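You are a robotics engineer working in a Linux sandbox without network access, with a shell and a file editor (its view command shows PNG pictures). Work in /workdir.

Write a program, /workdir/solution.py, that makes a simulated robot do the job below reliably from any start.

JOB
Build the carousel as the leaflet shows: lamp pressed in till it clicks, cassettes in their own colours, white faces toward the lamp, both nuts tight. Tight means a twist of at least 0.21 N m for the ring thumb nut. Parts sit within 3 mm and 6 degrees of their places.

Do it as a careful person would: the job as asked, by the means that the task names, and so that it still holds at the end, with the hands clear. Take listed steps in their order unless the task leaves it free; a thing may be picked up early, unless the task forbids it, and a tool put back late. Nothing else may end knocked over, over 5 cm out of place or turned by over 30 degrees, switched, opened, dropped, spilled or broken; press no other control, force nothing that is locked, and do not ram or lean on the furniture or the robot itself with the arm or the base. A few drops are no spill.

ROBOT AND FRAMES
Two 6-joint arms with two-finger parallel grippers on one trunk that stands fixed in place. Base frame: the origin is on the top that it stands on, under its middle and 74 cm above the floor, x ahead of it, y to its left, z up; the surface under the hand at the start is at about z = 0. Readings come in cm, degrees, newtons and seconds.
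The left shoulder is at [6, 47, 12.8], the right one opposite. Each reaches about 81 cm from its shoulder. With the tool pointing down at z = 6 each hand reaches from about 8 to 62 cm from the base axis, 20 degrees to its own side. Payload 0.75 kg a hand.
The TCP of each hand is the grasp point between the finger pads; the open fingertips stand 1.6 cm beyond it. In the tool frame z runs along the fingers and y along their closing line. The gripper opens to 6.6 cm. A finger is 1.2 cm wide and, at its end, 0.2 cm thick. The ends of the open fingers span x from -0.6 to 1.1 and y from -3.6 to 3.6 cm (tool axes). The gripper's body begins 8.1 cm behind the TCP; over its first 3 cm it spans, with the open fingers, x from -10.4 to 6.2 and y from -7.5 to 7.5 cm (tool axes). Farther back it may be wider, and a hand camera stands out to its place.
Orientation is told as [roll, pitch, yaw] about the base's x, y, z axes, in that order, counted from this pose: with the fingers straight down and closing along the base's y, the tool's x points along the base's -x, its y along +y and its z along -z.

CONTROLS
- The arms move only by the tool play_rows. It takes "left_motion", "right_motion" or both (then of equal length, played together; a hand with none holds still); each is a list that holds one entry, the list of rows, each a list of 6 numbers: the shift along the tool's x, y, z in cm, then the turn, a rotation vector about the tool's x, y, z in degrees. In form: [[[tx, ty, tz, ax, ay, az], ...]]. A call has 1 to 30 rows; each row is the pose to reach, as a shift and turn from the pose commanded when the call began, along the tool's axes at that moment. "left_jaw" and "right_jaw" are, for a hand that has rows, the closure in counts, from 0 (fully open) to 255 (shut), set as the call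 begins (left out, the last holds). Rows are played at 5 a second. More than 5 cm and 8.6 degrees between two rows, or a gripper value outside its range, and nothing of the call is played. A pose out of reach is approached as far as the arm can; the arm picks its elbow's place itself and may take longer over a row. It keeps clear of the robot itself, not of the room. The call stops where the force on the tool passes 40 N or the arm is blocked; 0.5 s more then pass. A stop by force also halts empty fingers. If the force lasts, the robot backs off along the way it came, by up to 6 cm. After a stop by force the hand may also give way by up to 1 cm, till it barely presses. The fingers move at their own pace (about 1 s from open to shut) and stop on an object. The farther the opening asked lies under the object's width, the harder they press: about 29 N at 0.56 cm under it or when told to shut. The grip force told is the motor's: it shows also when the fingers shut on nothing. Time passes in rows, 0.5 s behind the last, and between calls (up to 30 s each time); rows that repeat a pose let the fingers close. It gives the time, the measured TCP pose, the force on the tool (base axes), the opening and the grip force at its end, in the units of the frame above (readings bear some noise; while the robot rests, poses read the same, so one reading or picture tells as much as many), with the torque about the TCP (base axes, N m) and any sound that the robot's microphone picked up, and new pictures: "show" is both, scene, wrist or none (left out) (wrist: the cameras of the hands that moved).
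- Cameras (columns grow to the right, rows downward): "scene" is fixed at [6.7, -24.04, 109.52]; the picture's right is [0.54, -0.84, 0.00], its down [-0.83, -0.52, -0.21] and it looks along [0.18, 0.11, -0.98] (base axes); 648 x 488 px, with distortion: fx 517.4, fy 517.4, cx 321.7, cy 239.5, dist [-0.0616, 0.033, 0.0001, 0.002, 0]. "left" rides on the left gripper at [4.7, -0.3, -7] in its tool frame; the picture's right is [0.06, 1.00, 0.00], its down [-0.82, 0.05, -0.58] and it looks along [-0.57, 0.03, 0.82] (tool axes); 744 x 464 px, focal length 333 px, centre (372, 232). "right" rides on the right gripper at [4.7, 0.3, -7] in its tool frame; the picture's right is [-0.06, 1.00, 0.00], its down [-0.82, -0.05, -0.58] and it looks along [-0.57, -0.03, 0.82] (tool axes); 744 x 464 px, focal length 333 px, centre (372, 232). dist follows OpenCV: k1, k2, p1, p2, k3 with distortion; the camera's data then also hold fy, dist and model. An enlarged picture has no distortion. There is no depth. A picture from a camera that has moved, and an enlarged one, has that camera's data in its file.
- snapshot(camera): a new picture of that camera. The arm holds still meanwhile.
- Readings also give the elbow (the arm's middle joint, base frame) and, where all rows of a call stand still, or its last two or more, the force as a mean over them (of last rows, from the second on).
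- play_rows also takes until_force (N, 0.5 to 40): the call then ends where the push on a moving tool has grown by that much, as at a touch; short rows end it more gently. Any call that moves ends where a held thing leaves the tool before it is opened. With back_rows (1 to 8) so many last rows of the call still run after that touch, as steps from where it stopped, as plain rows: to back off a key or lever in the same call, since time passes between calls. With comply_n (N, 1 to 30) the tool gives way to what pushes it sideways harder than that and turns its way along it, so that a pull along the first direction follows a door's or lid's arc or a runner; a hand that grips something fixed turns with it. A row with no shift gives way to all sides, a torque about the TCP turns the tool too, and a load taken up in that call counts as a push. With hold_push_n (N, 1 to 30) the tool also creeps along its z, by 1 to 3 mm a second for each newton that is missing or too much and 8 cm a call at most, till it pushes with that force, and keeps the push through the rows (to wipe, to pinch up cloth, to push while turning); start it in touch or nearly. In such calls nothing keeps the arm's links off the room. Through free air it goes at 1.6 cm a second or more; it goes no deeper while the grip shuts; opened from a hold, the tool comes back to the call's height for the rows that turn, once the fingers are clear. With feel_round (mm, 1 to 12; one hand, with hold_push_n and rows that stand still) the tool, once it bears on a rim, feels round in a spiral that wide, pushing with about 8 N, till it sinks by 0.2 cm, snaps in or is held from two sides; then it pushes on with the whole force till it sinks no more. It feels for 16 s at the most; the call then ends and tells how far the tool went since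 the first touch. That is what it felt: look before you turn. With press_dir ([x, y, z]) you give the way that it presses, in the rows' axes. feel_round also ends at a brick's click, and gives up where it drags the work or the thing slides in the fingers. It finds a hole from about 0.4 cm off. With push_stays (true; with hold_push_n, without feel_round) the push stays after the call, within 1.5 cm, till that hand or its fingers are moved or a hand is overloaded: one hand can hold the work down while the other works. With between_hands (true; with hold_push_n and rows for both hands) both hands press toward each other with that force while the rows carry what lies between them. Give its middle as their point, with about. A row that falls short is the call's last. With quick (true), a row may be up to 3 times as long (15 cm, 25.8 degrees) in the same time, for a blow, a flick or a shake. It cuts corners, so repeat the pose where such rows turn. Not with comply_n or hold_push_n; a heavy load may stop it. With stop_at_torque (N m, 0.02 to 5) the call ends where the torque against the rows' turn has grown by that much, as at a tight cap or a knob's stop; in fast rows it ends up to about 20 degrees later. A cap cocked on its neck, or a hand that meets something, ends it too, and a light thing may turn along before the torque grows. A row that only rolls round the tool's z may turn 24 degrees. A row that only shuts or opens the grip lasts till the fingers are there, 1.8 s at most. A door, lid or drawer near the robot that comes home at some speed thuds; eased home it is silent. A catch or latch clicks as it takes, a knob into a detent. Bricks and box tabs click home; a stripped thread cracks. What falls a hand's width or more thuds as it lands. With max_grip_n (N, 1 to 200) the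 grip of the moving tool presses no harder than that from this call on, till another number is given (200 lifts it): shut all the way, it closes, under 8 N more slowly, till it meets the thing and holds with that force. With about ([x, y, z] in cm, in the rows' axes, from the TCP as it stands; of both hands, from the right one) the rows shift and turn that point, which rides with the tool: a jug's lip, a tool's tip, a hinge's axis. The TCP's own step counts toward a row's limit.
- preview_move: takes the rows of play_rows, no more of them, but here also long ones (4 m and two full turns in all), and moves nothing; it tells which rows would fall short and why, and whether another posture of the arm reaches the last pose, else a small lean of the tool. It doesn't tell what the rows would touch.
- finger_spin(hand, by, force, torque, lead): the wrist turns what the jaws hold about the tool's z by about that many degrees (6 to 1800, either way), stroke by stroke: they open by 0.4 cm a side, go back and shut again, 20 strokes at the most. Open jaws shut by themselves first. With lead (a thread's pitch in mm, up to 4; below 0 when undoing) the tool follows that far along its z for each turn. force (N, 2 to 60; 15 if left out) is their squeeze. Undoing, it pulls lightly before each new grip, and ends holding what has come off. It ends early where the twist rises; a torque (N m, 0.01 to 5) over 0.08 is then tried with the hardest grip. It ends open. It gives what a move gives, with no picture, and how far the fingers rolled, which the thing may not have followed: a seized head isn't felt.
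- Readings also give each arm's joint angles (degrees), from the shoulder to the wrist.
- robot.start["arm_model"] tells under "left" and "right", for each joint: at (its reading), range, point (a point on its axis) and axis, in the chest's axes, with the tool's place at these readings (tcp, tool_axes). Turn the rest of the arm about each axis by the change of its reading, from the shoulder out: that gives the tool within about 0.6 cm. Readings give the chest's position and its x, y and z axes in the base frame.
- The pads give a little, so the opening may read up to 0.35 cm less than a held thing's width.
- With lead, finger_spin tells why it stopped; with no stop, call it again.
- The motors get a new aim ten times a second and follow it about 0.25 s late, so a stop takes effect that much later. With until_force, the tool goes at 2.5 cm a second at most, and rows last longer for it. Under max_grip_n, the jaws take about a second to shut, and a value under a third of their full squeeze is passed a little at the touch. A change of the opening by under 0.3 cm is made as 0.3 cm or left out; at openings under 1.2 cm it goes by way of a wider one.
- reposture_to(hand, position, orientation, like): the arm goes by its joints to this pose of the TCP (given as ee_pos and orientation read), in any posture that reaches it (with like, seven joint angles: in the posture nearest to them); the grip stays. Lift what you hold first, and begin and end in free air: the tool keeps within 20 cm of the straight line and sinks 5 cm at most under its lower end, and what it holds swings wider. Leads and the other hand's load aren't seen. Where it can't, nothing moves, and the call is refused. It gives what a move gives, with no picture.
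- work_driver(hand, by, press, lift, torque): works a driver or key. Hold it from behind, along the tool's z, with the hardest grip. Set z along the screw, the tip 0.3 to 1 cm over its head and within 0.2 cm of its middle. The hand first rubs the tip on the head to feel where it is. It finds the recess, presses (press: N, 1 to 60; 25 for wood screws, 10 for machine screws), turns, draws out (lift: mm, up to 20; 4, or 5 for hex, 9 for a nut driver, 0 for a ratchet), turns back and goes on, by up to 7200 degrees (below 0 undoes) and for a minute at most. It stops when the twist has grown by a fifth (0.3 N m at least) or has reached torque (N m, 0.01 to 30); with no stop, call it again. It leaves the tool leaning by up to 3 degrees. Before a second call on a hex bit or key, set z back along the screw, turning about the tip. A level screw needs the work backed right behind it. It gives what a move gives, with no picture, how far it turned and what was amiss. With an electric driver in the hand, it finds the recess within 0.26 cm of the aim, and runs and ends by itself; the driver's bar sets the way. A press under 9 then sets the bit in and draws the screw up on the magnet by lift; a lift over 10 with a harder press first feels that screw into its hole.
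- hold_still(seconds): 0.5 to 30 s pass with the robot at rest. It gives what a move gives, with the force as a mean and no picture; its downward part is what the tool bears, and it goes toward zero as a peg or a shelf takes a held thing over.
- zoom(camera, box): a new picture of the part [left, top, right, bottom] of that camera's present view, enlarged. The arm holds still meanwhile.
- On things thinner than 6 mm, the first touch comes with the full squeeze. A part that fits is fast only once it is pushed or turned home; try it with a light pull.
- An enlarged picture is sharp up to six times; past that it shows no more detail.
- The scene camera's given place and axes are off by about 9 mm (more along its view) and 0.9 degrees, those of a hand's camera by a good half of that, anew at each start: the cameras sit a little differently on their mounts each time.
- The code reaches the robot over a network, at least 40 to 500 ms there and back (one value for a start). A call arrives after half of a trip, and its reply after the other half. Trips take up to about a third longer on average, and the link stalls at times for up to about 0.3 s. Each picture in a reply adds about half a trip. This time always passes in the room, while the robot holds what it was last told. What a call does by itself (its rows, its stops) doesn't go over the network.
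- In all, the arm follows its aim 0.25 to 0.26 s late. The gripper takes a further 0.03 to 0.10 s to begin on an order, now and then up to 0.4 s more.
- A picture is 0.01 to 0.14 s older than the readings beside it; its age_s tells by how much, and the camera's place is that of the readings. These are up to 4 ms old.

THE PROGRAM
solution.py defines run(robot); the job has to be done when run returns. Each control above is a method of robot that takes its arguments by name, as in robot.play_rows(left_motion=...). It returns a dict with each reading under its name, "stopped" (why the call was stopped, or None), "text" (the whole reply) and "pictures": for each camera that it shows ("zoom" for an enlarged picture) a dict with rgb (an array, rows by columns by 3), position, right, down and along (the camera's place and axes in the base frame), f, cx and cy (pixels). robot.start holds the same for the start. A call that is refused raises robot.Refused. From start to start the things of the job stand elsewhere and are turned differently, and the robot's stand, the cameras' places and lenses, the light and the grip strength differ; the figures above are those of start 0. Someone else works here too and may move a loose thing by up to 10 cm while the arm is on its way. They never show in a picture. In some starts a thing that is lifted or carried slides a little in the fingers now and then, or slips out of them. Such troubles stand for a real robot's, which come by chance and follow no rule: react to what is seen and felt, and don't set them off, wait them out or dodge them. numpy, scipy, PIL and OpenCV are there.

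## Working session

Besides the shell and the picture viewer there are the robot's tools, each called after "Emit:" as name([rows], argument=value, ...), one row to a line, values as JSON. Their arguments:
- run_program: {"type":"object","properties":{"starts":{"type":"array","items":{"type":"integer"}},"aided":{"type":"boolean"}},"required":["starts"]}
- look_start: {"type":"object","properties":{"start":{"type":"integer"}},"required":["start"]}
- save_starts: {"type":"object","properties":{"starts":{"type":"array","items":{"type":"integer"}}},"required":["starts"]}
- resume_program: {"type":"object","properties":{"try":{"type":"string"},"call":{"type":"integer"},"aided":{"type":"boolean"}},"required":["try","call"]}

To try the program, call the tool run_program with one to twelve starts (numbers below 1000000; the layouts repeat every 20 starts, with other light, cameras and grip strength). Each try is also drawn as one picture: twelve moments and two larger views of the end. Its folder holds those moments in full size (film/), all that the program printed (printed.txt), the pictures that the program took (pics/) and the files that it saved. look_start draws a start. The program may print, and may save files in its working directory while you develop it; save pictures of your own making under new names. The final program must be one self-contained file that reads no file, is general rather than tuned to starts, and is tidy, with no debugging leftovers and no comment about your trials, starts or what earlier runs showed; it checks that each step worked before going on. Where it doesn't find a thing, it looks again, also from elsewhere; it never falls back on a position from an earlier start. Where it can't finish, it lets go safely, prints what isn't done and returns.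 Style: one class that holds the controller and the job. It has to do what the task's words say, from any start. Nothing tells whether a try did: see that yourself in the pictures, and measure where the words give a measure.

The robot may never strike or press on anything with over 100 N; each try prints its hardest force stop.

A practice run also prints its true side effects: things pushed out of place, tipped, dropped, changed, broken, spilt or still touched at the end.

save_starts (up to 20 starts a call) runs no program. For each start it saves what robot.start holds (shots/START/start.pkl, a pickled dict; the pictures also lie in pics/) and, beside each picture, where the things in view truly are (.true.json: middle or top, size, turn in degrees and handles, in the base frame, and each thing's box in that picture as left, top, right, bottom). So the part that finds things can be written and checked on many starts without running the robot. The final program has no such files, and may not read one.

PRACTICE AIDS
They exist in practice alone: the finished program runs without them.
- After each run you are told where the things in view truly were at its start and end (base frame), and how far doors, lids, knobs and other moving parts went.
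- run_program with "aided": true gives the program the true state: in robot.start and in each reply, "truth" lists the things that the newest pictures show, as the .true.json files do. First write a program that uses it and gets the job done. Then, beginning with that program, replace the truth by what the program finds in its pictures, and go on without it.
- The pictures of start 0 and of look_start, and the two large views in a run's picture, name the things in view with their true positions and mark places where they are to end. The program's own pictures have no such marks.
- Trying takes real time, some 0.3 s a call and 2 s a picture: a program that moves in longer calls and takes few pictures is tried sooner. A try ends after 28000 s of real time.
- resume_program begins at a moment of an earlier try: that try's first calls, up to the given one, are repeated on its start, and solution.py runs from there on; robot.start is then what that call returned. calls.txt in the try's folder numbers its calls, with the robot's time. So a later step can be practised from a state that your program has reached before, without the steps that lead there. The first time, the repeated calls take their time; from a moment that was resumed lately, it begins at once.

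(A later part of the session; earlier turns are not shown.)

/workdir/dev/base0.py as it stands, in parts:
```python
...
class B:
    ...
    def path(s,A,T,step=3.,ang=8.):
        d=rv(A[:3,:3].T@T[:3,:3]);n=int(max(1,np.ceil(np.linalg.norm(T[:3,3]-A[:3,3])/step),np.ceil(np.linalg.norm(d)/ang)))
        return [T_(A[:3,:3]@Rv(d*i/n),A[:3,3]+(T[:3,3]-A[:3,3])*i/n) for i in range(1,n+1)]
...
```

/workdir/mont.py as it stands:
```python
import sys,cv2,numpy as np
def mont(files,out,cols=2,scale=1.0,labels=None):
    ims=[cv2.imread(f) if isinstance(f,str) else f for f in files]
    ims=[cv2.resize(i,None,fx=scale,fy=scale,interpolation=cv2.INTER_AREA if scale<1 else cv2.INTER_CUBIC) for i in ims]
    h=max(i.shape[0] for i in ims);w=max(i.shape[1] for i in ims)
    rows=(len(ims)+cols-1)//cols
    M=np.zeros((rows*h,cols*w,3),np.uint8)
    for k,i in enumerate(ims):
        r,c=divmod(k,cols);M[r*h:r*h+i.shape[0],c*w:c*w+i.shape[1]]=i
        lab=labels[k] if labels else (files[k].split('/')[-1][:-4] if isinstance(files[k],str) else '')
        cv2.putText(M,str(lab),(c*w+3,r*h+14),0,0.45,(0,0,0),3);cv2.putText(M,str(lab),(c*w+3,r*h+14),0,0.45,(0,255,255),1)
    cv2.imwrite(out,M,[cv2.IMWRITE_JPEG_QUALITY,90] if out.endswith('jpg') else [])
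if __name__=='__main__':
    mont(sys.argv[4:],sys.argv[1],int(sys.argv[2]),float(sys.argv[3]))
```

View /workdir/v/t106.jpg

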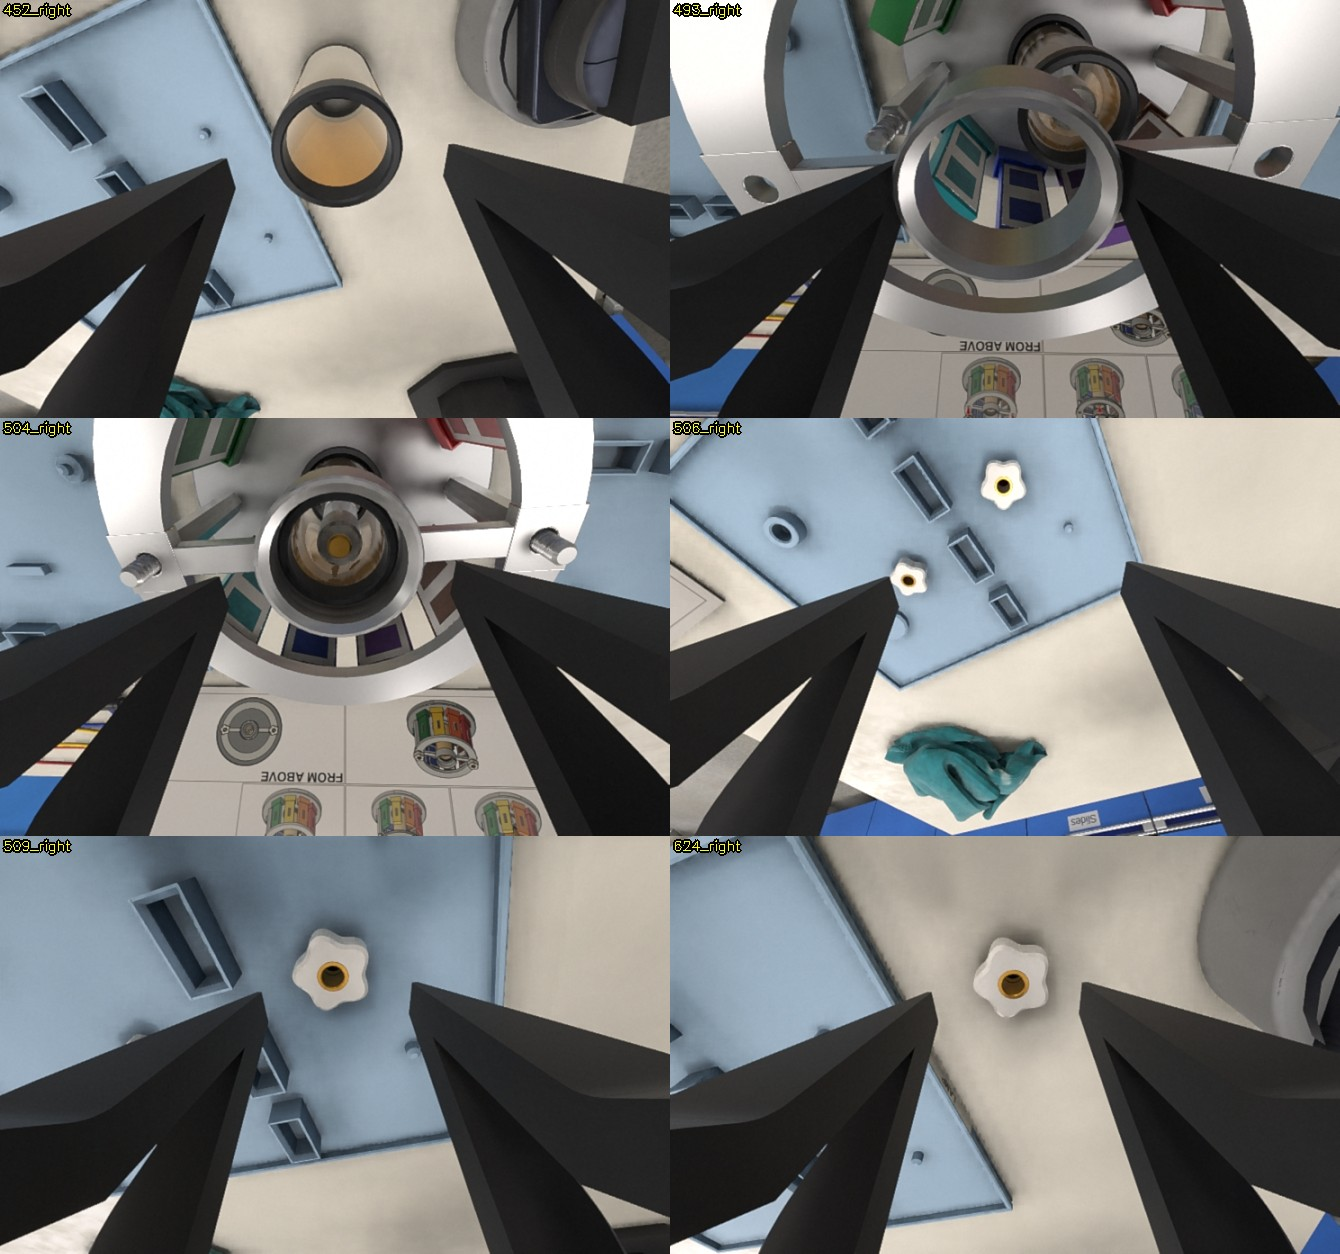

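Emit:
run_program(starts=[107,108,109,110,111,112,113])

```text
start 107: the program ran to its end; ended at 1045 s after 663 calls; force stops 0; side effects: none; picture: runs/060_start107/film.png
truly, at the start (base frame, cm): carousel base middle [22.3, -20.5, 7.2], turned -10.0 degrees; red strip cassette middle [36.8, -2.6, 5.5], turned 95.0 degrees; orange strip cassette middle [44.8, -51.0, 5.5], turned -90.0 degrees; yellow strip cassette middle [28.9, 16.4, 5.5], turned 173.0 degrees; green strip cassette middle [44.8, -39.0, 5.5], turned -90.0 degrees; teal strip cassette middle [44.8, -57.0, 5.5], turned -90.0 degrees; blue strip cassette middle [38.7, 15.9, 5.5], turned 141.0 degrees; purple strip cassette middle [44.8, -45.0, 5.5], turned -90.0 degrees; brown strip cassette middle [23.7, 16.4, 5.5], turned -85.0 degrees; filter sleeve middle [39.8, 6.6, 6.1], turned -163.0 degrees; carousel top ring middle [33.5, -44.8, 2.2], turned 87.0 degrees; arc lamp middle [43.5, 0.0, 5.7], turned -90.0 degrees; ring thumb nut middle [29.9, -2.5, 1.4], turned -172.0 degrees; ring thumb nut middle [22.8, 6.2, 1.4], turned -13.0 degrees; lamp tray middle [35.0, 6.0, 1.1], turned -90.0 degrees; light carousel leaflet middle [61.2, -18.6, 13.3], turned -90.0 degrees
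truly, at the end (base frame, cm): carousel base middle [22.3, -20.5, 7.2], turned -10.0 degrees; red strip cassette middle [15.5, -23.8, 7.0], turned 116.0 degrees; orange strip cassette middle [18.7, -27.2, 7.0], turned 152.0 degrees; yellow strip cassette middle [23.4, -28.1, 7.0], turned -172.0 degrees; green strip cassette middle [27.6, -26.0, 7.0], turned -135.0 degrees; teal strip cassette middle [29.1, -17.2, 7.0], turned -64.0 degrees; blue strip cassette middle [25.9, -13.8, 7.0], turned -28.0 degrees; purple strip cassette middle [21.3, -13.0, 7.0], turned 8.0 degrees; brown strip cassette middle [17.1, -15.0, 7.0], turned 44.0 degrees; filter sleeve middle [22.3, -20.5, 7.6], turned 156.0 degrees; carousel top ring middle [22.4, -20.6, 13.4], turned 170.0 degrees; arc lamp middle [22.3, -20.5, 7.2], turned -70.0 degrees; ring thumb nut middle [29.8, -21.9, 13.8], turned -155.0 degrees; ring thumb nut middle [14.9, -19.2, 13.8], turned 31.0 degrees; ring tray middle [35.0, -48.0, 1.1], turned -90.0 degrees; teal test t-shirt middle [50.0, 35.6, 2.8], its own corners (two of the hem, then the upper outer ends) [[56.3, 33.8, 0.2], [53.4, 42.5, 0.2], [50.4, 45.2, 0.1], [54.4, 27.4, 0.1]], the middle of its top edge [40.0, 37.7, 0.2], 20% lying open
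The carousel is built.

start 108: the program ran to its end; ended at 992 s after 699 calls; force stops 0; side effects: none; picture: runs/060_start108/film.png
truly, at the start (base frame, cm): carousel base middle [31.8, -21.1, 7.2], turned -92.0 degrees; red strip cassette middle [24.5, 15.6, 5.5], turned 64.0 degrees; orange strip cassette middle [44.8, -51.0, 5.5], turned -90.0 degrees; yellow strip cassette middle [34.9, 16.7, 5.5], turned -47.0 degrees; green strip cassette middle [44.8, -39.0, 5.5], turned -90.0 degrees; teal strip cassette middle [44.8, -57.0, 5.5], turned -90.0 degrees; blue strip cassette middle [39.2, -3.0, 5.5], turned 179.0 degrees; purple strip cassette middle [44.8, -45.0, 5.5], turned -90.0 degrees; brown strip cassette middle [27.7, -4.4, 5.5], turned 42.0 degrees; filter sleeve middle [23.7, 7.5, 6.1], turned 79.0 degrees; carousel top ring middle [32.3, -56.5, 2.5], turned -91.0 degrees; arc lamp middle [43.5, 0.0, 5.7], turned -90.0 degrees; ring thumb nut middle [39.1, 1.0, 1.4], turned -73.0 degrees; ring thumb nut middle [36.3, 9.5, 1.4], turned -104.0 degrees; lamp tray middle [35.0, 6.0, 1.1], turned -90.0 degrees; light carousel leaflet middle [61.6, -20.3, 13.3], turned -88.0 degrees
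truly, at the end (base frame, cm): carousel base middle [31.8, -21.1, 7.2], turned -91.0 degrees; red strip cassette middle [27.4, -14.9, 7.0], turned 34.0 degrees; orange strip cassette middle [24.6, -18.6, 7.0], turned 70.0 degrees; yellow strip cassette middle [24.5, -23.2, 7.0], turned 107.0 degrees; green strip cassette middle [27.1, -27.1, 7.0], turned 143.0 degrees; teal strip cassette middle [36.0, -27.5, 7.0], turned -146.0 degrees; blue strip cassette middle [39.0, -23.6, 7.0], turned -110.0 degrees; purple strip cassette middle [39.0, -19.0, 7.0], turned -73.0 degrees; brown strip cassette middle [36.4, -15.1, 7.0], turned -38.0 degrees; filter sleeve middle [31.8, -21.2, 7.6], turned 53.0 degrees; carousel top ring middle [31.8, -21.0, 13.4], turned -91.0 degrees; arc lamp middle [31.8, -21.1, 7.2], turned -100.0 degrees; ring thumb nut middle [32.0, -13.5, 13.8], turned -76.0 degrees; ring thumb nut middle [31.6, -28.7, 13.8], turned -166.0 degrees; ring tray middle [35.0, -48.0, 1.1], turned -90.0 degrees; teal test t-shirt middle [50.0, 35.6, 2.8], its own corners (two of the hem, then the upper outer ends) [[56.3, 33.8, 0.2], [53.4, 42.5, 0.2], [50.4, 45.2, 0.1], [54.4, 27.4, 0.1]], the middle of its top edge [40.0, 37.7, 0.2], 20% lying open
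The carousel is built.

start 109: the program ran to its end; ended at 1128 s after 776 calls; force stops 0; side effects: none; picture: runs/060_start109/film.png
truly, at the start (base frame, cm): carousel base middle [30.4, -21.2, 7.2], turned -91.0 degrees; red strip cassette middle [47.8, 12.4, 5.5], turned -68.0 degrees; orange strip cassette middle [47.4, -58.2, 5.5], turned 87.0 degrees; yellow strip cassette middle [36.4, 15.6, 5.5], turned -33.0 degrees; green strip cassette middle [47.8, -45.7, 5.5], turned 81.0 degrees; teal strip cassette middle [47.4, -50.4, 5.5], turned -110.0 degrees; blue strip cassette middle [31.1, 17.2, 5.5], turned -107.0 degrees; purple strip cassette middle [47.4, -41.9, 5.5], turned -176.0 degrees; brown strip cassette middle [37.3, 6.7, 5.5], turned 65.0 degrees; filter sleeve middle [42.3, 16.1, 6.1], turned 18.0 degrees; carousel top ring middle [32.0, -43.9, 2.4], turned -80.0 degrees; arc lamp middle [44.4, 0.5, 5.7], turned -90.0 degrees; ring thumb nut middle [25.7, -0.9, 1.4], turned 33.0 degrees; ring thumb nut middle [26.5, 6.1, 1.4], turned 111.0 degrees; lamp tray middle [35.9, 6.5, 1.1], turned -90.0 degrees; teal test t-shirt middle [50.0, 35.6, 2.8], its own corners (two of the hem, then the upper outer ends) [[56.3, 33.8, 0.2], [53.4, 42.5, 0.2], [50.4, 45.2, 0.1], [54.4, 27.4, 0.1]], the middle of its top edge [40.0, 37.7, 0.2], 20% lying open
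truly, at the end (base frame, cm): carousel base middle [30.4, -21.2, 7.2], turned -91.0 degrees; red strip cassette middle [26.1, -15.0, 7.0], turned 35.0 degrees; orange strip cassette middle [23.3, -18.8, 7.0], turned 71.0 degrees; yellow strip cassette middle [23.1, -23.4, 7.0], turned 107.0 degrees; green strip cassette middle [25.9, -27.3, 7.0], turned 143.0 degrees; teal strip cassette middle [34.8, -27.5, 7.0], turned -145.0 degrees; blue strip cassette middle [37.7, -23.7, 7.0], turned -109.0 degrees; purple strip cassette middle [37.7, -18.9, 7.0], turned -73.0 degrees; brown strip cassette middle [35.0, -15.2, 7.0], turned -37.0 degrees; filter sleeve middle [30.5, -21.2, 7.6], turned -43.0 degrees; carousel top ring middle [30.5, -21.2, 13.4], turned -91.0 degrees; arc lamp middle [30.4, -21.2, 7.2], turned -90.0 degrees; ring thumb nut middle [30.3, -28.8, 13.8], turned -21.0 degrees; ring thumb nut middle [30.6, -13.6, 13.8], turned 143.0 degrees; ring tray middle [35.0, -48.0, 1.1], turned -90.0 degrees; teal test t-shirt middle [50.0, 35.6, 2.8], its own corners (two of the hem, then the upper outer ends) [[56.3, 33.8, 0.2], [53.4, 42.5, 0.2], [50.4, 45.2, 0.1], [54.4, 27.4, 0.1]], the middle of its top edge [40.0, 37.7, 0.2], 20% lying open
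The carousel is built.

start 110: the program ran to its end; ended at 1277 s after 723 calls; force stops 0; side effects: none; picture: runs/060_start110/film.png
truly, at the start (base frame, cm): carousel base middle [29.6, -20.5, 7.2], turned -99.0 degrees; red strip cassette middle [37.7, 0.6, 5.5], turned -60.0 degrees; orange strip cassette middle [44.8, -51.0, 5.5], turned -90.0 degrees; yellow strip cassette middle [47.0, 16.4, 5.5], turned -97.0 degrees; green strip cassette middle [44.8, -39.0, 5.5], turned -90.0 degrees; teal strip cassette middle [44.8, -57.0, 5.5], turned -90.0 degrees; blue strip cassette middle [25.7, -2.3, 5.5], turned -171.0 degrees; purple strip cassette middle [44.8, -45.0, 5.5], turned -90.0 degrees; brown strip cassette middle [29.5, 4.9, 5.5], turned 30.0 degrees; filter sleeve middle [38.4, 8.4, 6.1], turned -138.0 degrees; carousel top ring middle [30.9, -51.8, 2.3], turned -62.0 degrees; arc lamp middle [43.9, 0.0, 5.7], turned -92.0 degrees; ring thumb nut middle [26.3, 9.8, 1.4], turned 73.0 degrees; ring thumb nut middle [26.0, 16.2, 1.4], turned 71.0 degrees; lamp tray middle [35.5, 6.2, 1.1], turned -92.0 degrees; light carousel leaflet middle [62.1, -18.6, 13.3], turned -88.0 degrees
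truly, at the end (base frame, cm): carousel base middle [29.6, -20.6, 7.2], turned -99.0 degrees; red strip cassette middle [26.2, -13.7, 7.0], turned 27.0 degrees; orange strip cassette middle [22.8, -17.1, 7.0], turned 63.0 degrees; yellow strip cassette middle [22.0, -21.7, 7.0], turned 98.0 degrees; green strip cassette middle [24.1, -25.9, 7.0], turned 135.0 degrees; teal strip cassette middle [33.0, -27.4, 7.0], turned -154.0 degrees; blue strip cassette middle [36.3, -24.1, 7.0], turned -117.0 degrees; purple strip cassette middle [37.1, -19.4, 7.0], turned -82.0 degrees; brown strip cassette middle [35.0, -15.3, 7.0], turned -46.0 degrees; filter sleeve middle [29.6, -20.5, 7.6], turned 168.0 degrees; carousel top ring middle [29.6, -20.7, 13.4], turned -99.0 degrees; arc lamp middle [29.6, -20.6, 7.2], turned -85.0 degrees; ring thumb nut middle [28.3, -28.1, 13.8], turned 43.0 degrees; ring thumb nut middle [30.8, -13.1, 13.8], turned -1.0 degrees; ring tray middle [35.0, -48.0, 1.1], turned -90.0 degrees; teal test t-shirt middle [50.0, 35.6, 2.8], its own corners (two of the hem, then the upper outer ends) [[56.3, 33.8, 0.2], [53.4, 42.5, 0.2], [50.4, 45.2, 0.1], [54.4, 27.4, 0.1]], the middle of its top edge [40.0, 37.7, 0.2], 20% lying open
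The carousel is built.

start 111: the program ran to its end; ended at 1079 s after 758 calls; force stops 0; side effects: none; picture: runs/060_start111/film.png
truly, at the start (base frame, cm): carousel base middle [27.4, -21.0, 7.2], turned 94.0 degrees; red strip cassette middle [36.7, 4.5, 5.5], turned 112.0 degrees; orange strip cassette middle [44.8, -51.0, 5.5], turned -90.0 degrees; yellow strip cassette middle [29.6, 15.3, 5.5], turned 82.0 degrees; green strip cassette middle [47.7, -40.6, 5.5], turned -93.0 degrees; teal strip cassette middle [46.2, -59.7, 5.5], turned 6.0 degrees; blue strip cassette middle [24.1, 8.8, 5.5], turned -111.0 degrees; purple strip cassette middle [44.8, -45.0, 5.5], turned -90.0 degrees; brown strip cassette middle [26.1, 18.1, 5.5], turned 114.0 degrees; filter sleeve middle [36.7, 16.6, 6.1], turned -174.0 degrees; carousel top ring middle [32.3, -46.3, 2.5], turned -100.0 degrees; arc lamp middle [40.9, 1.0, 5.7], turned -96.0 degrees; ring thumb nut middle [23.5, 13.9, 1.4], turned -96.0 degrees; ring thumb nut middle [37.8, 9.9, 1.4], turned -150.0 degrees; lamp tray middle [33.1, 7.8, 1.1], turned -96.0 degrees; light carousel leaflet middle [60.8, -20.9, 13.3], turned -90.0 degrees
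truly, at the end (base frame, cm): carousel base middle [27.3, -21.0, 7.2], turned 94.0 degrees; red strip cassette middle [32.2, -26.8, 7.0], turned -139.0 degrees; orange strip cassette middle [34.7, -22.8, 7.0], turned -104.0 degrees; yellow strip cassette middle [34.3, -18.2, 7.0], turned -68.0 degrees; green strip cassette middle [31.2, -14.6, 7.0], turned -31.0 degrees; teal strip cassette middle [22.4, -15.3, 7.0], turned 40.0 degrees; blue strip cassette middle [19.8, -19.3, 7.0], turned 76.0 degrees; purple strip cassette middle [20.2, -24.0, 7.0], turned 112.0 degrees; brown strip cassette middle [23.3, -27.5, 7.0], turned 148.0 degrees; filter sleeve middle [27.3, -21.0, 7.6], turned 129.0 degrees; carousel top ring middle [27.2, -21.1, 13.4], turned -86.0 degrees; arc lamp middle [27.3, -21.0, 7.2], turned -105.0 degrees; ring thumb nut middle [26.7, -13.5, 13.8], turned -142.0 degrees; ring thumb nut middle [27.8, -28.6, 13.8], turned 112.0 degrees; ring tray middle [35.0, -48.0, 1.1], turned -90.0 degrees; teal test t-shirt middle [50.0, 35.6, 2.8], its own corners (two of the hem, then the upper outer ends) [[56.3, 33.8, 0.2], [53.4, 42.5, 0.2], [50.4, 45.2, 0.1], [54.4, 27.4, 0.1]], the middle of its top edge [40.0, 37.7, 0.2], 20% lying open
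The carousel is built.

start 112: the program ran to its end; ended at 1443 s after 773 calls; force stops 0; side effects: none; picture: runs/060_start112/film.png
truly, at the start (base frame, cm): carousel base middle [34.9, -21.5, 7.2], turned 77.0 degrees; red strip cassette middle [36.4, 7.5, 5.5], turned -173.0 degrees; orange strip cassette middle [26.9, -41.5, 5.5], turned -19.0 degrees; yellow strip cassette middle [38.8, 16.8, 5.5], turned 78.0 degrees; green strip cassette middle [44.8, -39.0, 5.5], turned -90.0 degrees; teal strip cassette middle [44.8, -57.0, 5.5], turned -90.0 degrees; blue strip cassette middle [31.9, 15.4, 5.5], turned -94.0 degrees; purple strip cassette middle [44.8, -45.0, 5.5], turned -90.0 degrees; brown strip cassette middle [37.7, -6.0, 5.5], turned 179.0 degrees; filter sleeve middle [37.4, 0.9, 6.1], turned -5.0 degrees; carousel top ring middle [30.8, -59.4, 2.4], turned 67.0 degrees; arc lamp middle [41.8, -0.3, 5.7], turned -94.0 degrees; ring thumb nut middle [25.5, 18.0, 1.4], turned -141.0 degrees; ring thumb nut middle [26.3, 12.3, 1.4], turned -28.0 degrees; lamp tray middle [33.7, 6.2, 1.1], turned -94.0 degrees; light carousel leaflet middle [61.9, -19.4, 13.3], turned -91.0 degrees
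truly, at the end (base frame, cm): carousel base middle [34.9, -21.5, 7.2], turned 77.0 degrees; red strip cassette middle [37.8, -28.5, 7.0], turned -157.0 degrees; orange strip cassette middle [41.4, -25.4, 7.0], turned -121.0 degrees; yellow strip cassette middle [42.4, -20.9, 7.0], turned -85.0 degrees; green strip cassette middle [40.6, -16.5, 7.0], turned -49.0 degrees; teal strip cassette middle [31.9, -14.5, 7.0], turned 23.0 degrees; blue strip cassette middle [28.4, -17.5, 7.0], turned 59.0 degrees; purple strip cassette middle [27.3, -22.2, 7.0], turned 95.0 degrees; brown strip cassette middle [29.2, -26.5, 7.0], turned 131.0 degrees; filter sleeve middle [34.9, -21.5, 7.6], turned -67.0 degrees; carousel top ring middle [34.8, -21.4, 13.4], turned 77.0 degrees; arc lamp middle [34.9, -21.5, 7.2], turned -48.0 degrees; ring thumb nut middle [33.2, -28.9, 13.8], turned 138.0 degrees; ring thumb nut middle [36.6, -14.1, 13.8], turned -132.0 degrees; ring tray middle [35.0, -48.0, 1.1], turned -90.0 degrees; teal test t-shirt middle [50.0, 35.6, 2.8], its own corners (two of the hem, then the upper outer ends) [[56.3, 33.8, 0.2], [53.4, 42.5, 0.2], [50.4, 45.2, 0.1], [54.4, 27.4, 0.1]], the middle of its top edge [40.0, 37.7, 0.2], 20% lying open
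The carousel is built.

start 113: the program ran to its end; ended at 1021 s after 708 calls; force stops 0; side effects: none; picture: runs/060_start113/film.png
truly, at the start (base frame, cm): carousel base middle [30.2, -26.1, 7.2], turned -95.0 degrees; red strip cassette middle [34.9, 6.7, 5.5], turned -146.0 degrees; orange strip cassette middle [44.8, -56.0, 5.5], turned -90.0 degrees; yellow strip cassette middle [25.4, -8.8, 5.5], turned 16.0 degrees; green strip cassette middle [26.3, -43.6, 5.5], turned -138.0 degrees; teal strip cassette middle [44.8, -62.0, 5.5], turned -90.0 degrees; blue strip cassette middle [38.8, 11.2, 5.5], turned -4.0 degrees; purple strip cassette middle [44.8, -50.0, 5.5], turned -90.0 degrees; brown strip cassette middle [24.3, 11.4, 5.5], turned 173.0 degrees; filter sleeve middle [37.7, -2.2, 6.1], turned -159.0 degrees; carousel top ring middle [29.3, -61.0, 2.2], turned 89.0 degrees; arc lamp middle [43.5, -5.0, 5.7], turned -90.0 degrees; ring thumb nut middle [45.8, 11.3, 1.4], turned -82.0 degrees; ring thumb nut middle [23.6, -1.5, 1.4], turned -25.0 degrees; lamp tray middle [35.0, 1.0, 1.1], turned -90.0 degrees; light carousel leaflet middle [62.1, -25.1, 13.3], turned -91.0 degrees
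truly, at the end (base frame, cm): carousel base middle [30.2, -26.1, 7.2], turned -96.0 degrees; red strip cassette middle [26.3, -19.6, 7.0], turned 30.0 degrees; orange strip cassette middle [23.2, -23.1, 7.0], turned 66.0 degrees; yellow strip cassette middle [22.7, -27.8, 7.0], turned 103.0 degrees; green strip cassette middle [25.1, -31.8, 7.0], turned 138.0 degrees; teal strip cassette middle [34.1, -32.6, 7.0], turned -149.0 degrees; blue strip cassette middle [37.1, -29.1, 7.0], turned -114.0 degrees; purple strip cassette middle [37.6, -24.4, 7.0], turned -77.0 degrees; brown strip cassette middle [35.2, -20.4, 7.0], turned -42.0 degrees; filter sleeve middle [30.2, -26.1, 7.6], turned 180.0 degrees; carousel top ring middle [30.2, -26.1, 13.4], turned 84.0 degrees; arc lamp middle [30.2, -26.1, 7.2], turned -96.0 degrees; ring thumb nut middle [30.9, -18.6, 13.8], turned -143.0 degrees; ring thumb nut middle [29.5, -33.7, 13.8], turned -5.0 degrees; ring tray middle [35.0, -53.0, 1.1], turned -90.0 degrees; teal test t-shirt middle [50.0, 30.6, 2.8], its own corners (two of the hem, then the upper outer ends) [[56.3, 28.8, 0.2], [53.4, 37.5, 0.2], [50.4, 40.2, 0.1], [54.4, 22.4, 0.1]], the middle of its top edge [40.0, 32.7, 0.2], 20% lying open
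The carousel is built.
```

```bash
cd /workdir; python3 - <<'E'
import glob,cv2,numpy as np
from mont import mont
ds=sorted(glob.glob('runs/058_*')+glob.glob('runs/059_*')+glob.glob('runs/060_*'),key=lambda d:int(d.split('start')[1]))
ims=[];labs=[]
for d in ds:
    f=sorted(glob.glob(d+'/film/*.png'))[-1]
    i=cv2.imread(f); ims.append(i[20:440,150:640]); labs.append(d.split('start')[1])
mont(ims,'v/ends.jpg',5,0.72,labs)
E
cat runs/059_start106/pics/452_right.json; cat an.py | head -40; grep -n "def " solution.py | wc -l
```

```text
{"position": [10.92, -5.15, 21.53], "right": [-0.9504, 0.311, -0.0001], "down": [0.2557, 0.7814, 0.5691], "along": [0.1771, 0.5409, -0.8222], "f": 333.4, "cx": 372.0, "cy": 232.0, "age_s": 0.03}# an.py RUN[_start] : anomalies of each start
import sys,glob,re
a=sys.argv[1].split('_');n=int(sys.argv[2]) if len(sys.argv)>2 else 14
for d in sorted(glob.glob('/workdir/runs/%03d_start%s'%(int(a[0]),a[1] if len(a)>1 else '*'))):
    try: L=open(d+'/log.txt').read().split('\n')
    except Exception: print(d[14:],'no log'); continue
    out=[];prev=''
    for l in L:
        s=re.sub(r' F \[[^]]*\]','',re.sub(' +',' ',l)).replace(' cassette','').strip()
        w=s.split(' ')
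        bad=False
        if len(w)>3 and w[2]=='fit':
            m=re.search(r'v\d+ .*? (-?\d\.\d\d) \[(.*)\]',s);v=[float(x) for x in m[2].split()];sh=float(m[1]);d3=sum(x*x for x in v[:3])**.5
            lim={'see_load':.45,'see_base':.9,'take':.8,'inspect':1.8,'sight_nut':.5}.get(w[3],9)
            bad=sh<.45 or d3>lim or (w[3]=='see_load' and max(map(abs,v[3:]))>4)
            s=s[:s.index('[')]+str([round(x,1) for x in v]).replace(',','')
        elif 'False' in s and not s.split(' ')[2] in('plan','settle','locate'): bad=True
        elif len(w)>2 and w[2] in('search','stand_up','NOTE') or 'Error' in s or 'left the tool' in s or ('heard' in s and 'snap' not in s): bad=True
        elif len(w)>2 and w[2]=='locate' and 'False' in s: bad=True
        elif 'stopped' in s and 'FORCE' not in s and 'torque grew' not in s: bad=True
        if bad: out.append(re.sub(r'^(\d+) \S+',r'\1',s)[:120])
    print('==',d[14:],re.sub(' +',' ',L[-2])[:60],len(out))
    for s in out[:n]: print('  ',s)
175
```

View /workdir/v/ends.jpg

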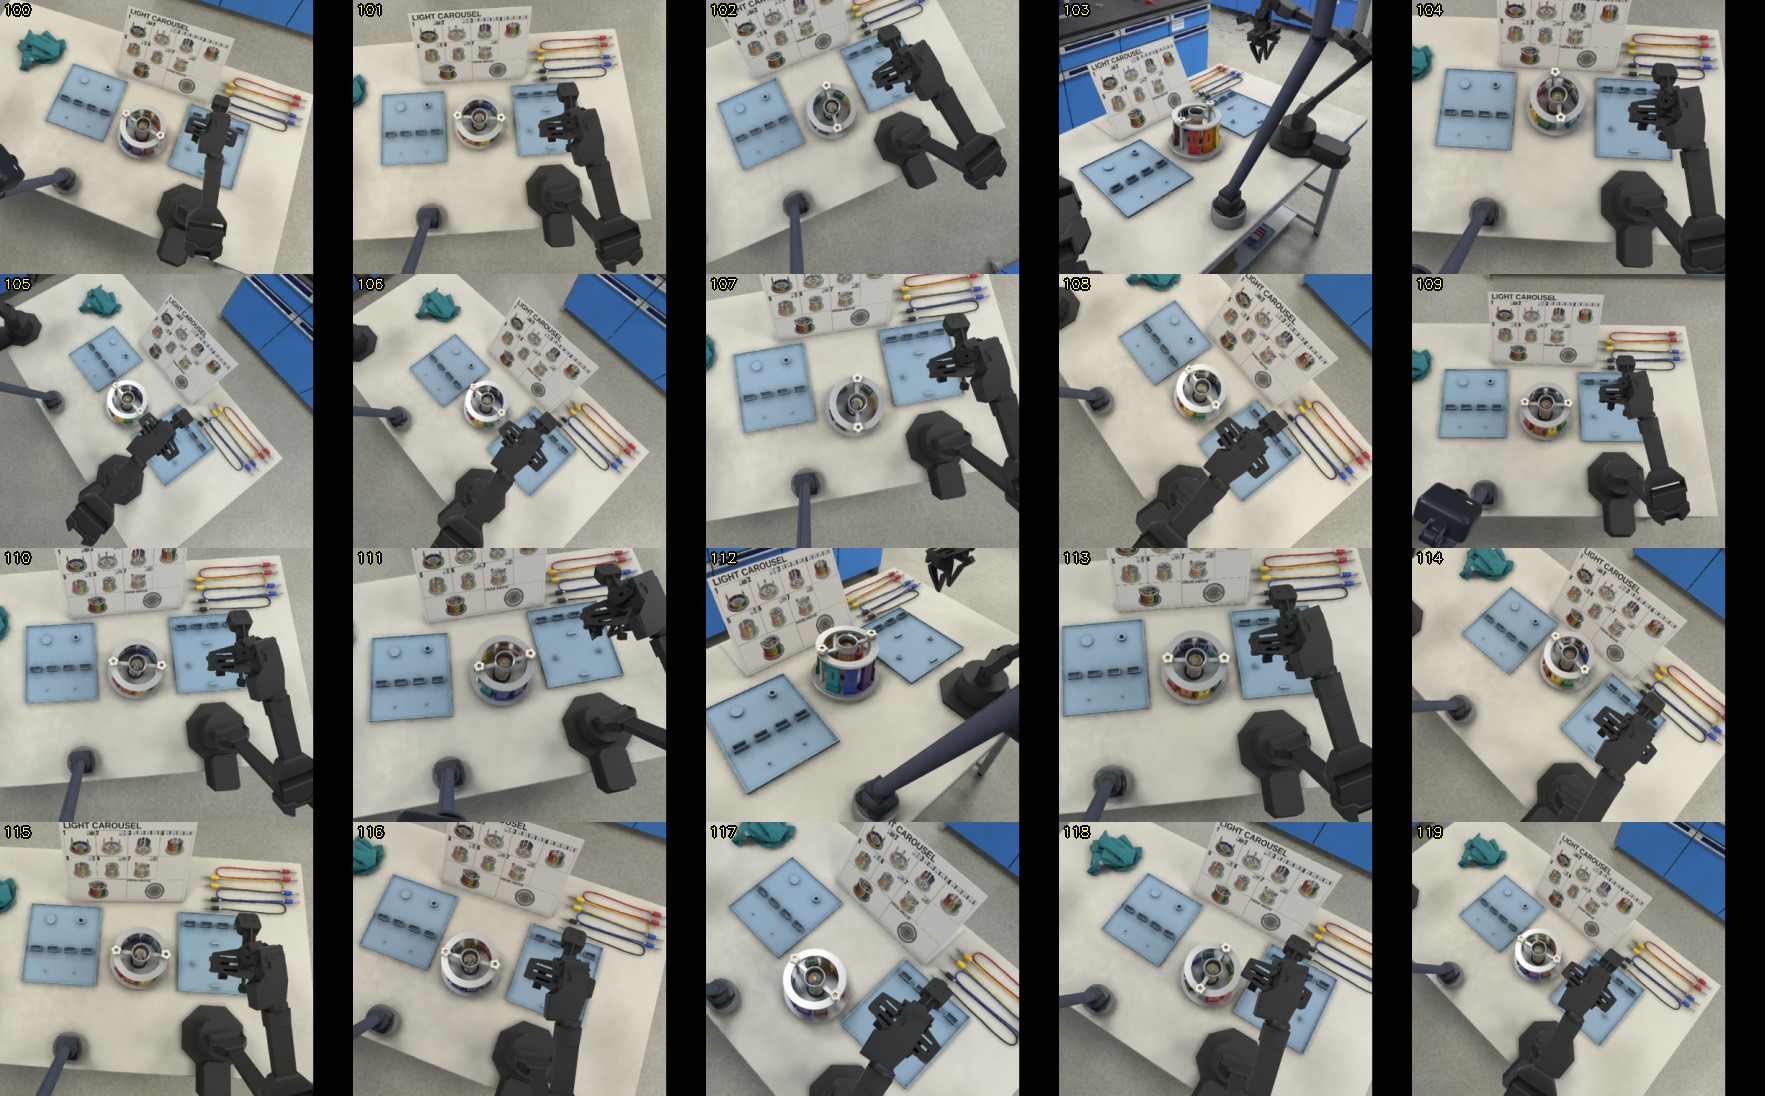

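```bash
cd /workdir; grep -n "snapshot\|def look\|def search\|def locate\|def fetch\|def take\|def mount\|def attempt\|class .*:" solution.py | head -40; python3 - <<'E'
import glob,json,os
ds=sorted(glob.glob('runs/058_*')+glob.glob('runs/059_*')+glob.glob('runs/060_*'),key=lambda d:int(d.split('start')[1]))
for d in ds:
    fs=sorted(glob.glob(d+'/pics/*.png'))
    sc=[os.path.basename(f)[:3] for f in fs if 'scene' in f]
    print(d[-3:],len(fs),'L',sum('left' in f for f in fs),'R',sum('right' in f for f in fs),'scene',sc)
E
```

```text
1035:class Carousel:
1172:    def look(self, arm):
1173:        picture = self.robot.snapshot(camera=arm.name)["pictures"][arm.name]
1185:    def look_from_above(self):
1186:        view = make_view(self.robot.snapshot(camera="scene")["pictures"]["scene"])
1208:            view = make_view(self.robot.snapshot(camera=arm.name)["pictures"][arm.name])
1249:    def look_round(self, arm, turned=0):
1259:    def look_everywhere(self):
1272:    def search_base(self):
1334:    def locate(self, thing, views):
1349:    def search(self, thing):
1462:    def take(self, arm, thing, grasp):
1556:    def fetch(self, thing, aside=False):
100 135 L 31 R 101 scene ['000', '017', '060']
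101 138 L 28 R 106 scene ['000', '018', '061', '635']
102 122 L 16 R 103 scene ['000', '018', '061']
103 129 L 25 R 101 scene ['000', '017', '060']
104 131 L 25 R 103 scene ['000', '017', '058']
105 129 L 25 R 101 scene ['000', '018', '062']
106 128 L 22 R 103 scene ['000', '018', '061']
107 126 L 22 R 101 scene ['000', '018', '062']
108 130 L 22 R 104 scene ['000', '017', '058', '678']
109 151 L 31 R 115 scene ['000', '017', '058', '564', '720']
110 132 L 28 R 101 scene ['000', '018', '061']
111 135 L 31 R 101 scene ['000', '017', '060']
112 142 L 31 R 107 scene ['000', '018', '061', '549']
113 140 L 25 R 111 scene ['000', '017', '058', '455']
114 136 L 31 R 102 scene ['000', '017', '057']
115 128 L 19 R 106 scene ['000', '018', '061']
116 123 L 19 R 101 scene ['000', '017', '060']
117 131 L 25 R 103 scene ['000', '018', '064']
118 126 L 19 R 104 scene ['000', '018', '060']
119 135 L 25 R 107 scene ['000', '017', '061']
```

```bash
cd /workdir; python3 - <<'E'
import glob,os
from mont import mont
def around(d,n,a,b):
    fs=sorted(glob.glob(d+'/pics/*.png'))
    k=[i for i,f in enumerate(fs) if os.path.basename(f).startswith(n+'_scene')][0]
    return fs[k-a:k+b+1]
rows=[('runs/059_start101','635'),('runs/060_start108','678'),('runs/060_start109','564'),('runs/060_start109','720'),('runs/060_start112','549'),('runs/060_start113','455')]
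fs=[];labs=[]
for d,n in rows:
    r=around(d,n,4,2);fs+=r;labs+=[d[-3:]+':'+os.path.basename(f)[:5] for f in r]
mont(fs,'v/ev.jpg',7,0.36,labs)
E
```

```text
(no output)
```

View /workdir/v/ev.jpg

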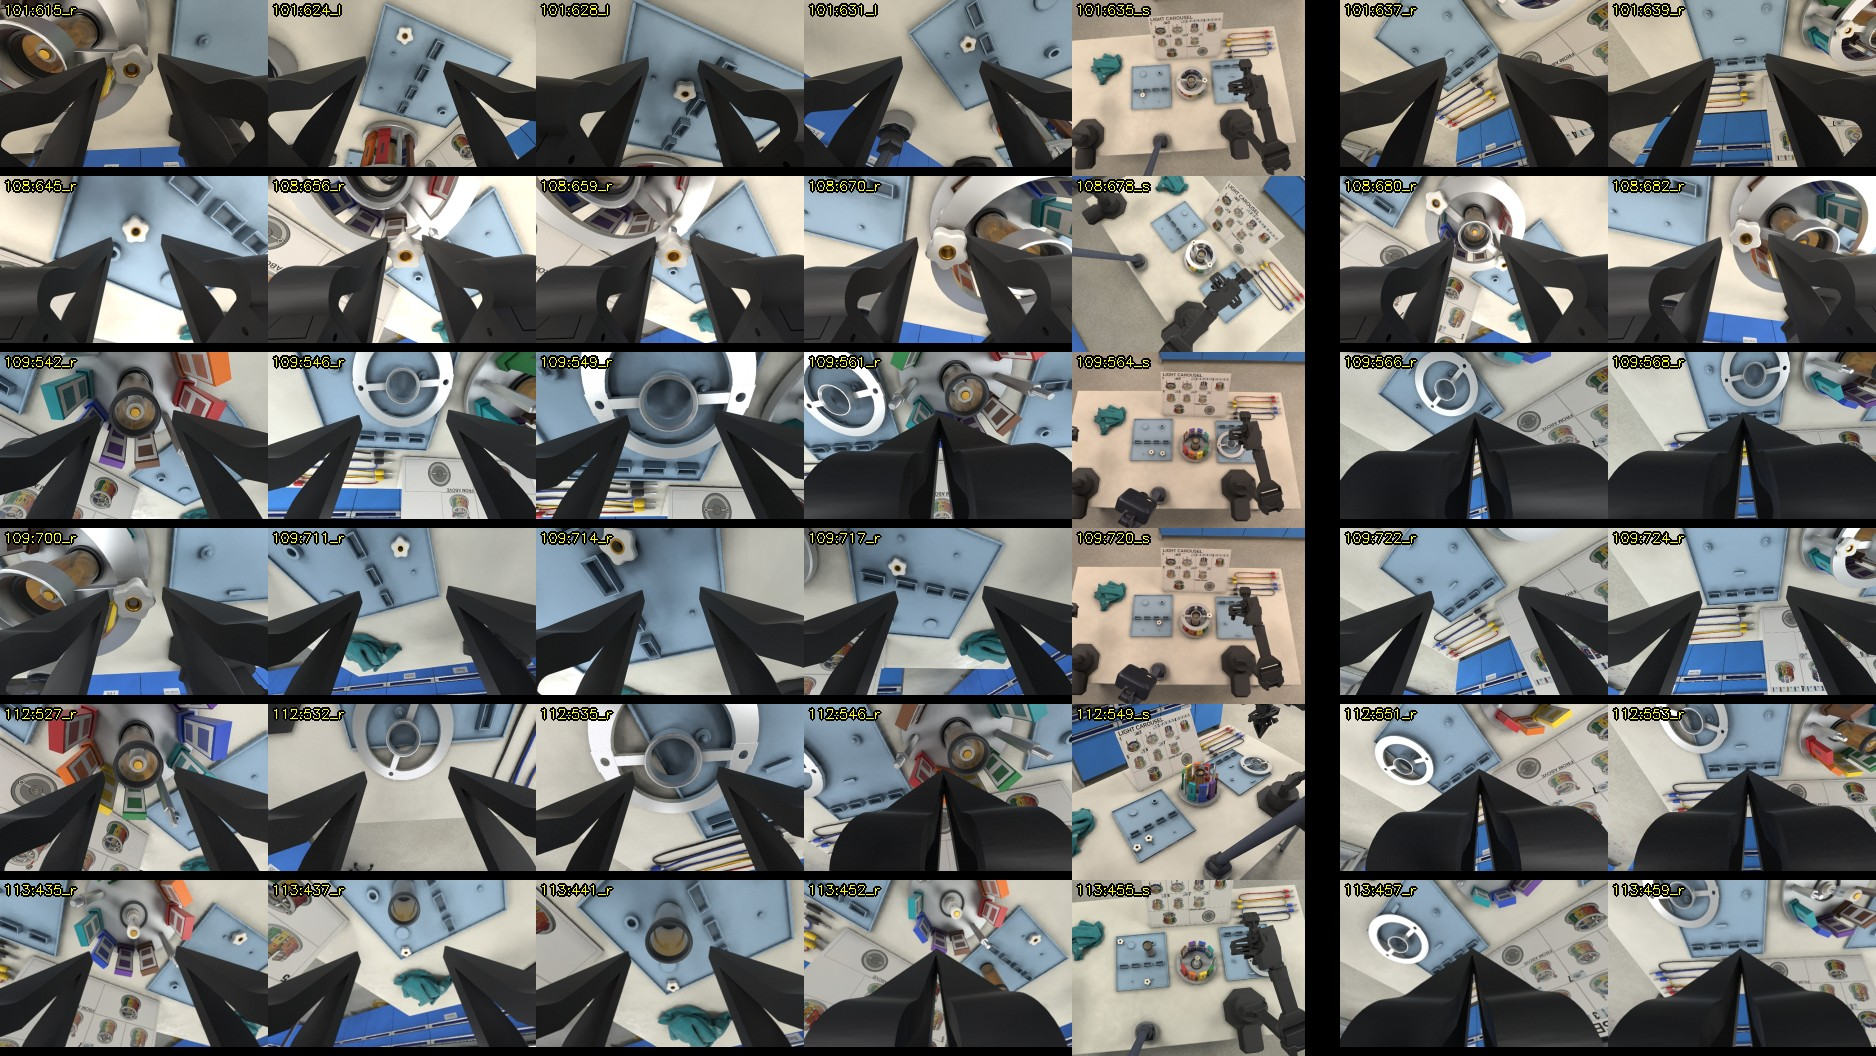

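```bash
cd /workdir; python3 - <<'E'
import glob,os
from mont import mont
fs=[f for f in sorted(glob.glob('runs/060_start108/pics/*.png')) if int(os.path.basename(f)[:3])>=656][:9]
mont(fs,'v/e108.jpg',3,0.6)
for d in ['runs/058_start119','runs/058_start115']:
    fs=sorted(glob.glob(d+'/pics/*.png'))[13:]
    mont(fs,'v/all%s.jpg'%d[-3:],12,0.215,[os.path.basename(f)[:5] for f in fs])
E
grep -n "def regrip" -A48 solution.py
```

```text
1700:    def regrip(self, nut):
1701-        """Open, roll back and centre the hand on a nut on its stud; False if the nut isn't seen there.
1702-
1703-        If the carousel has shifted under the hand, the hand leaves it and comes back from above.
1704-        """
1705-        arm, place = self.right, inv(self.base.pose) @ nut.pose
1706-        self.grip(arm, nut.width + 1.1)
1707-        self.roll(arm, -STROKE - arm.q[5])
1708-        facing = heading(-tool_pose(arm)[:3, 0])
1709-        if not self.sight_nut(nut, place) or norm(gap(nut.pose, tool_pose(arm))[:2]) > 0.6:
1710-            above = apply(place, [0, 0, NUT_HOLD + 2])
1711-            self.withdraw(arm, nut.width + 1.1)
1712-            self.find_base_again()
1713-            self.travel(arm, hand_pose(apply(self.base.pose, above), facing), rest=1)
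1714-            self.see_base(self.look(arm))
1715-            self.settle(arm, hand_pose(apply(self.base.pose, above), facing))
1716-            if not self.sight_nut(nut, place):
1717-                return False
1718-        T = hand_pose(nut.pose[:3, 3] + [0, 0, NUT_HOLD], facing)
1719-        for _ in range(4):
1720-            self.move(arm, T)
1721-            miss = gap(T, tool_pose(arm))
1722-            if norm(miss[:2]) < 0.22 and abs(miss[2]) < 0.3:
1723-                break
1724-        return True
1725-
1726-    def tighten(self, arm):
1727-        """Turn a seated nut on in small steps, reading the twist after each; True if it has come to be tight."""
1728-        twist = 0.0
1729-        for _ in range(12):
1730-            if twist < FIRM:
1731-                self.roll(arm, 2, rest=2)
1732-                twist = max(twist, self.reply[arm.name + "_torque"][2])
1733-        return twist >= TIGHT
1734-
1735-    def screw_on(self, nut, goal):
1736-        """Start a nut on its stud, run it down with a light grip, and tighten it slowly with a firm one."""
1737-        arm = self.right
1738-        for below in (0, 0.3, 0.6, 0.8):
1739-            if self.height(tool_pose(arm) @ arm.grip) > STUD_TOP - 0.4:
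1740-                self.move(arm, self.over(goal, STUD_TOP - below))
1741-        if self.height(tool_pose(arm) @ arm.grip) > STUD_TOP - 0.2 or not self.holds(arm):
1742-            return False
1743-        self.roll(arm, max(10, STROKE - arm.q[5]), 12, stop_at_torque=TIGHT)
1744-        place = self.base.pose @ shift(z=0.7) @ goal
1745-        yaw = heading((tool_pose(arm) @ arm.grip)[:3, 0]) - heading(place[:3, 0])
1746-        arm.load, nut.pose, tight = None, place @ turn(z=yaw), False
1747-        for _ in range(30):
1748-            if not self.regrip(nut):
```

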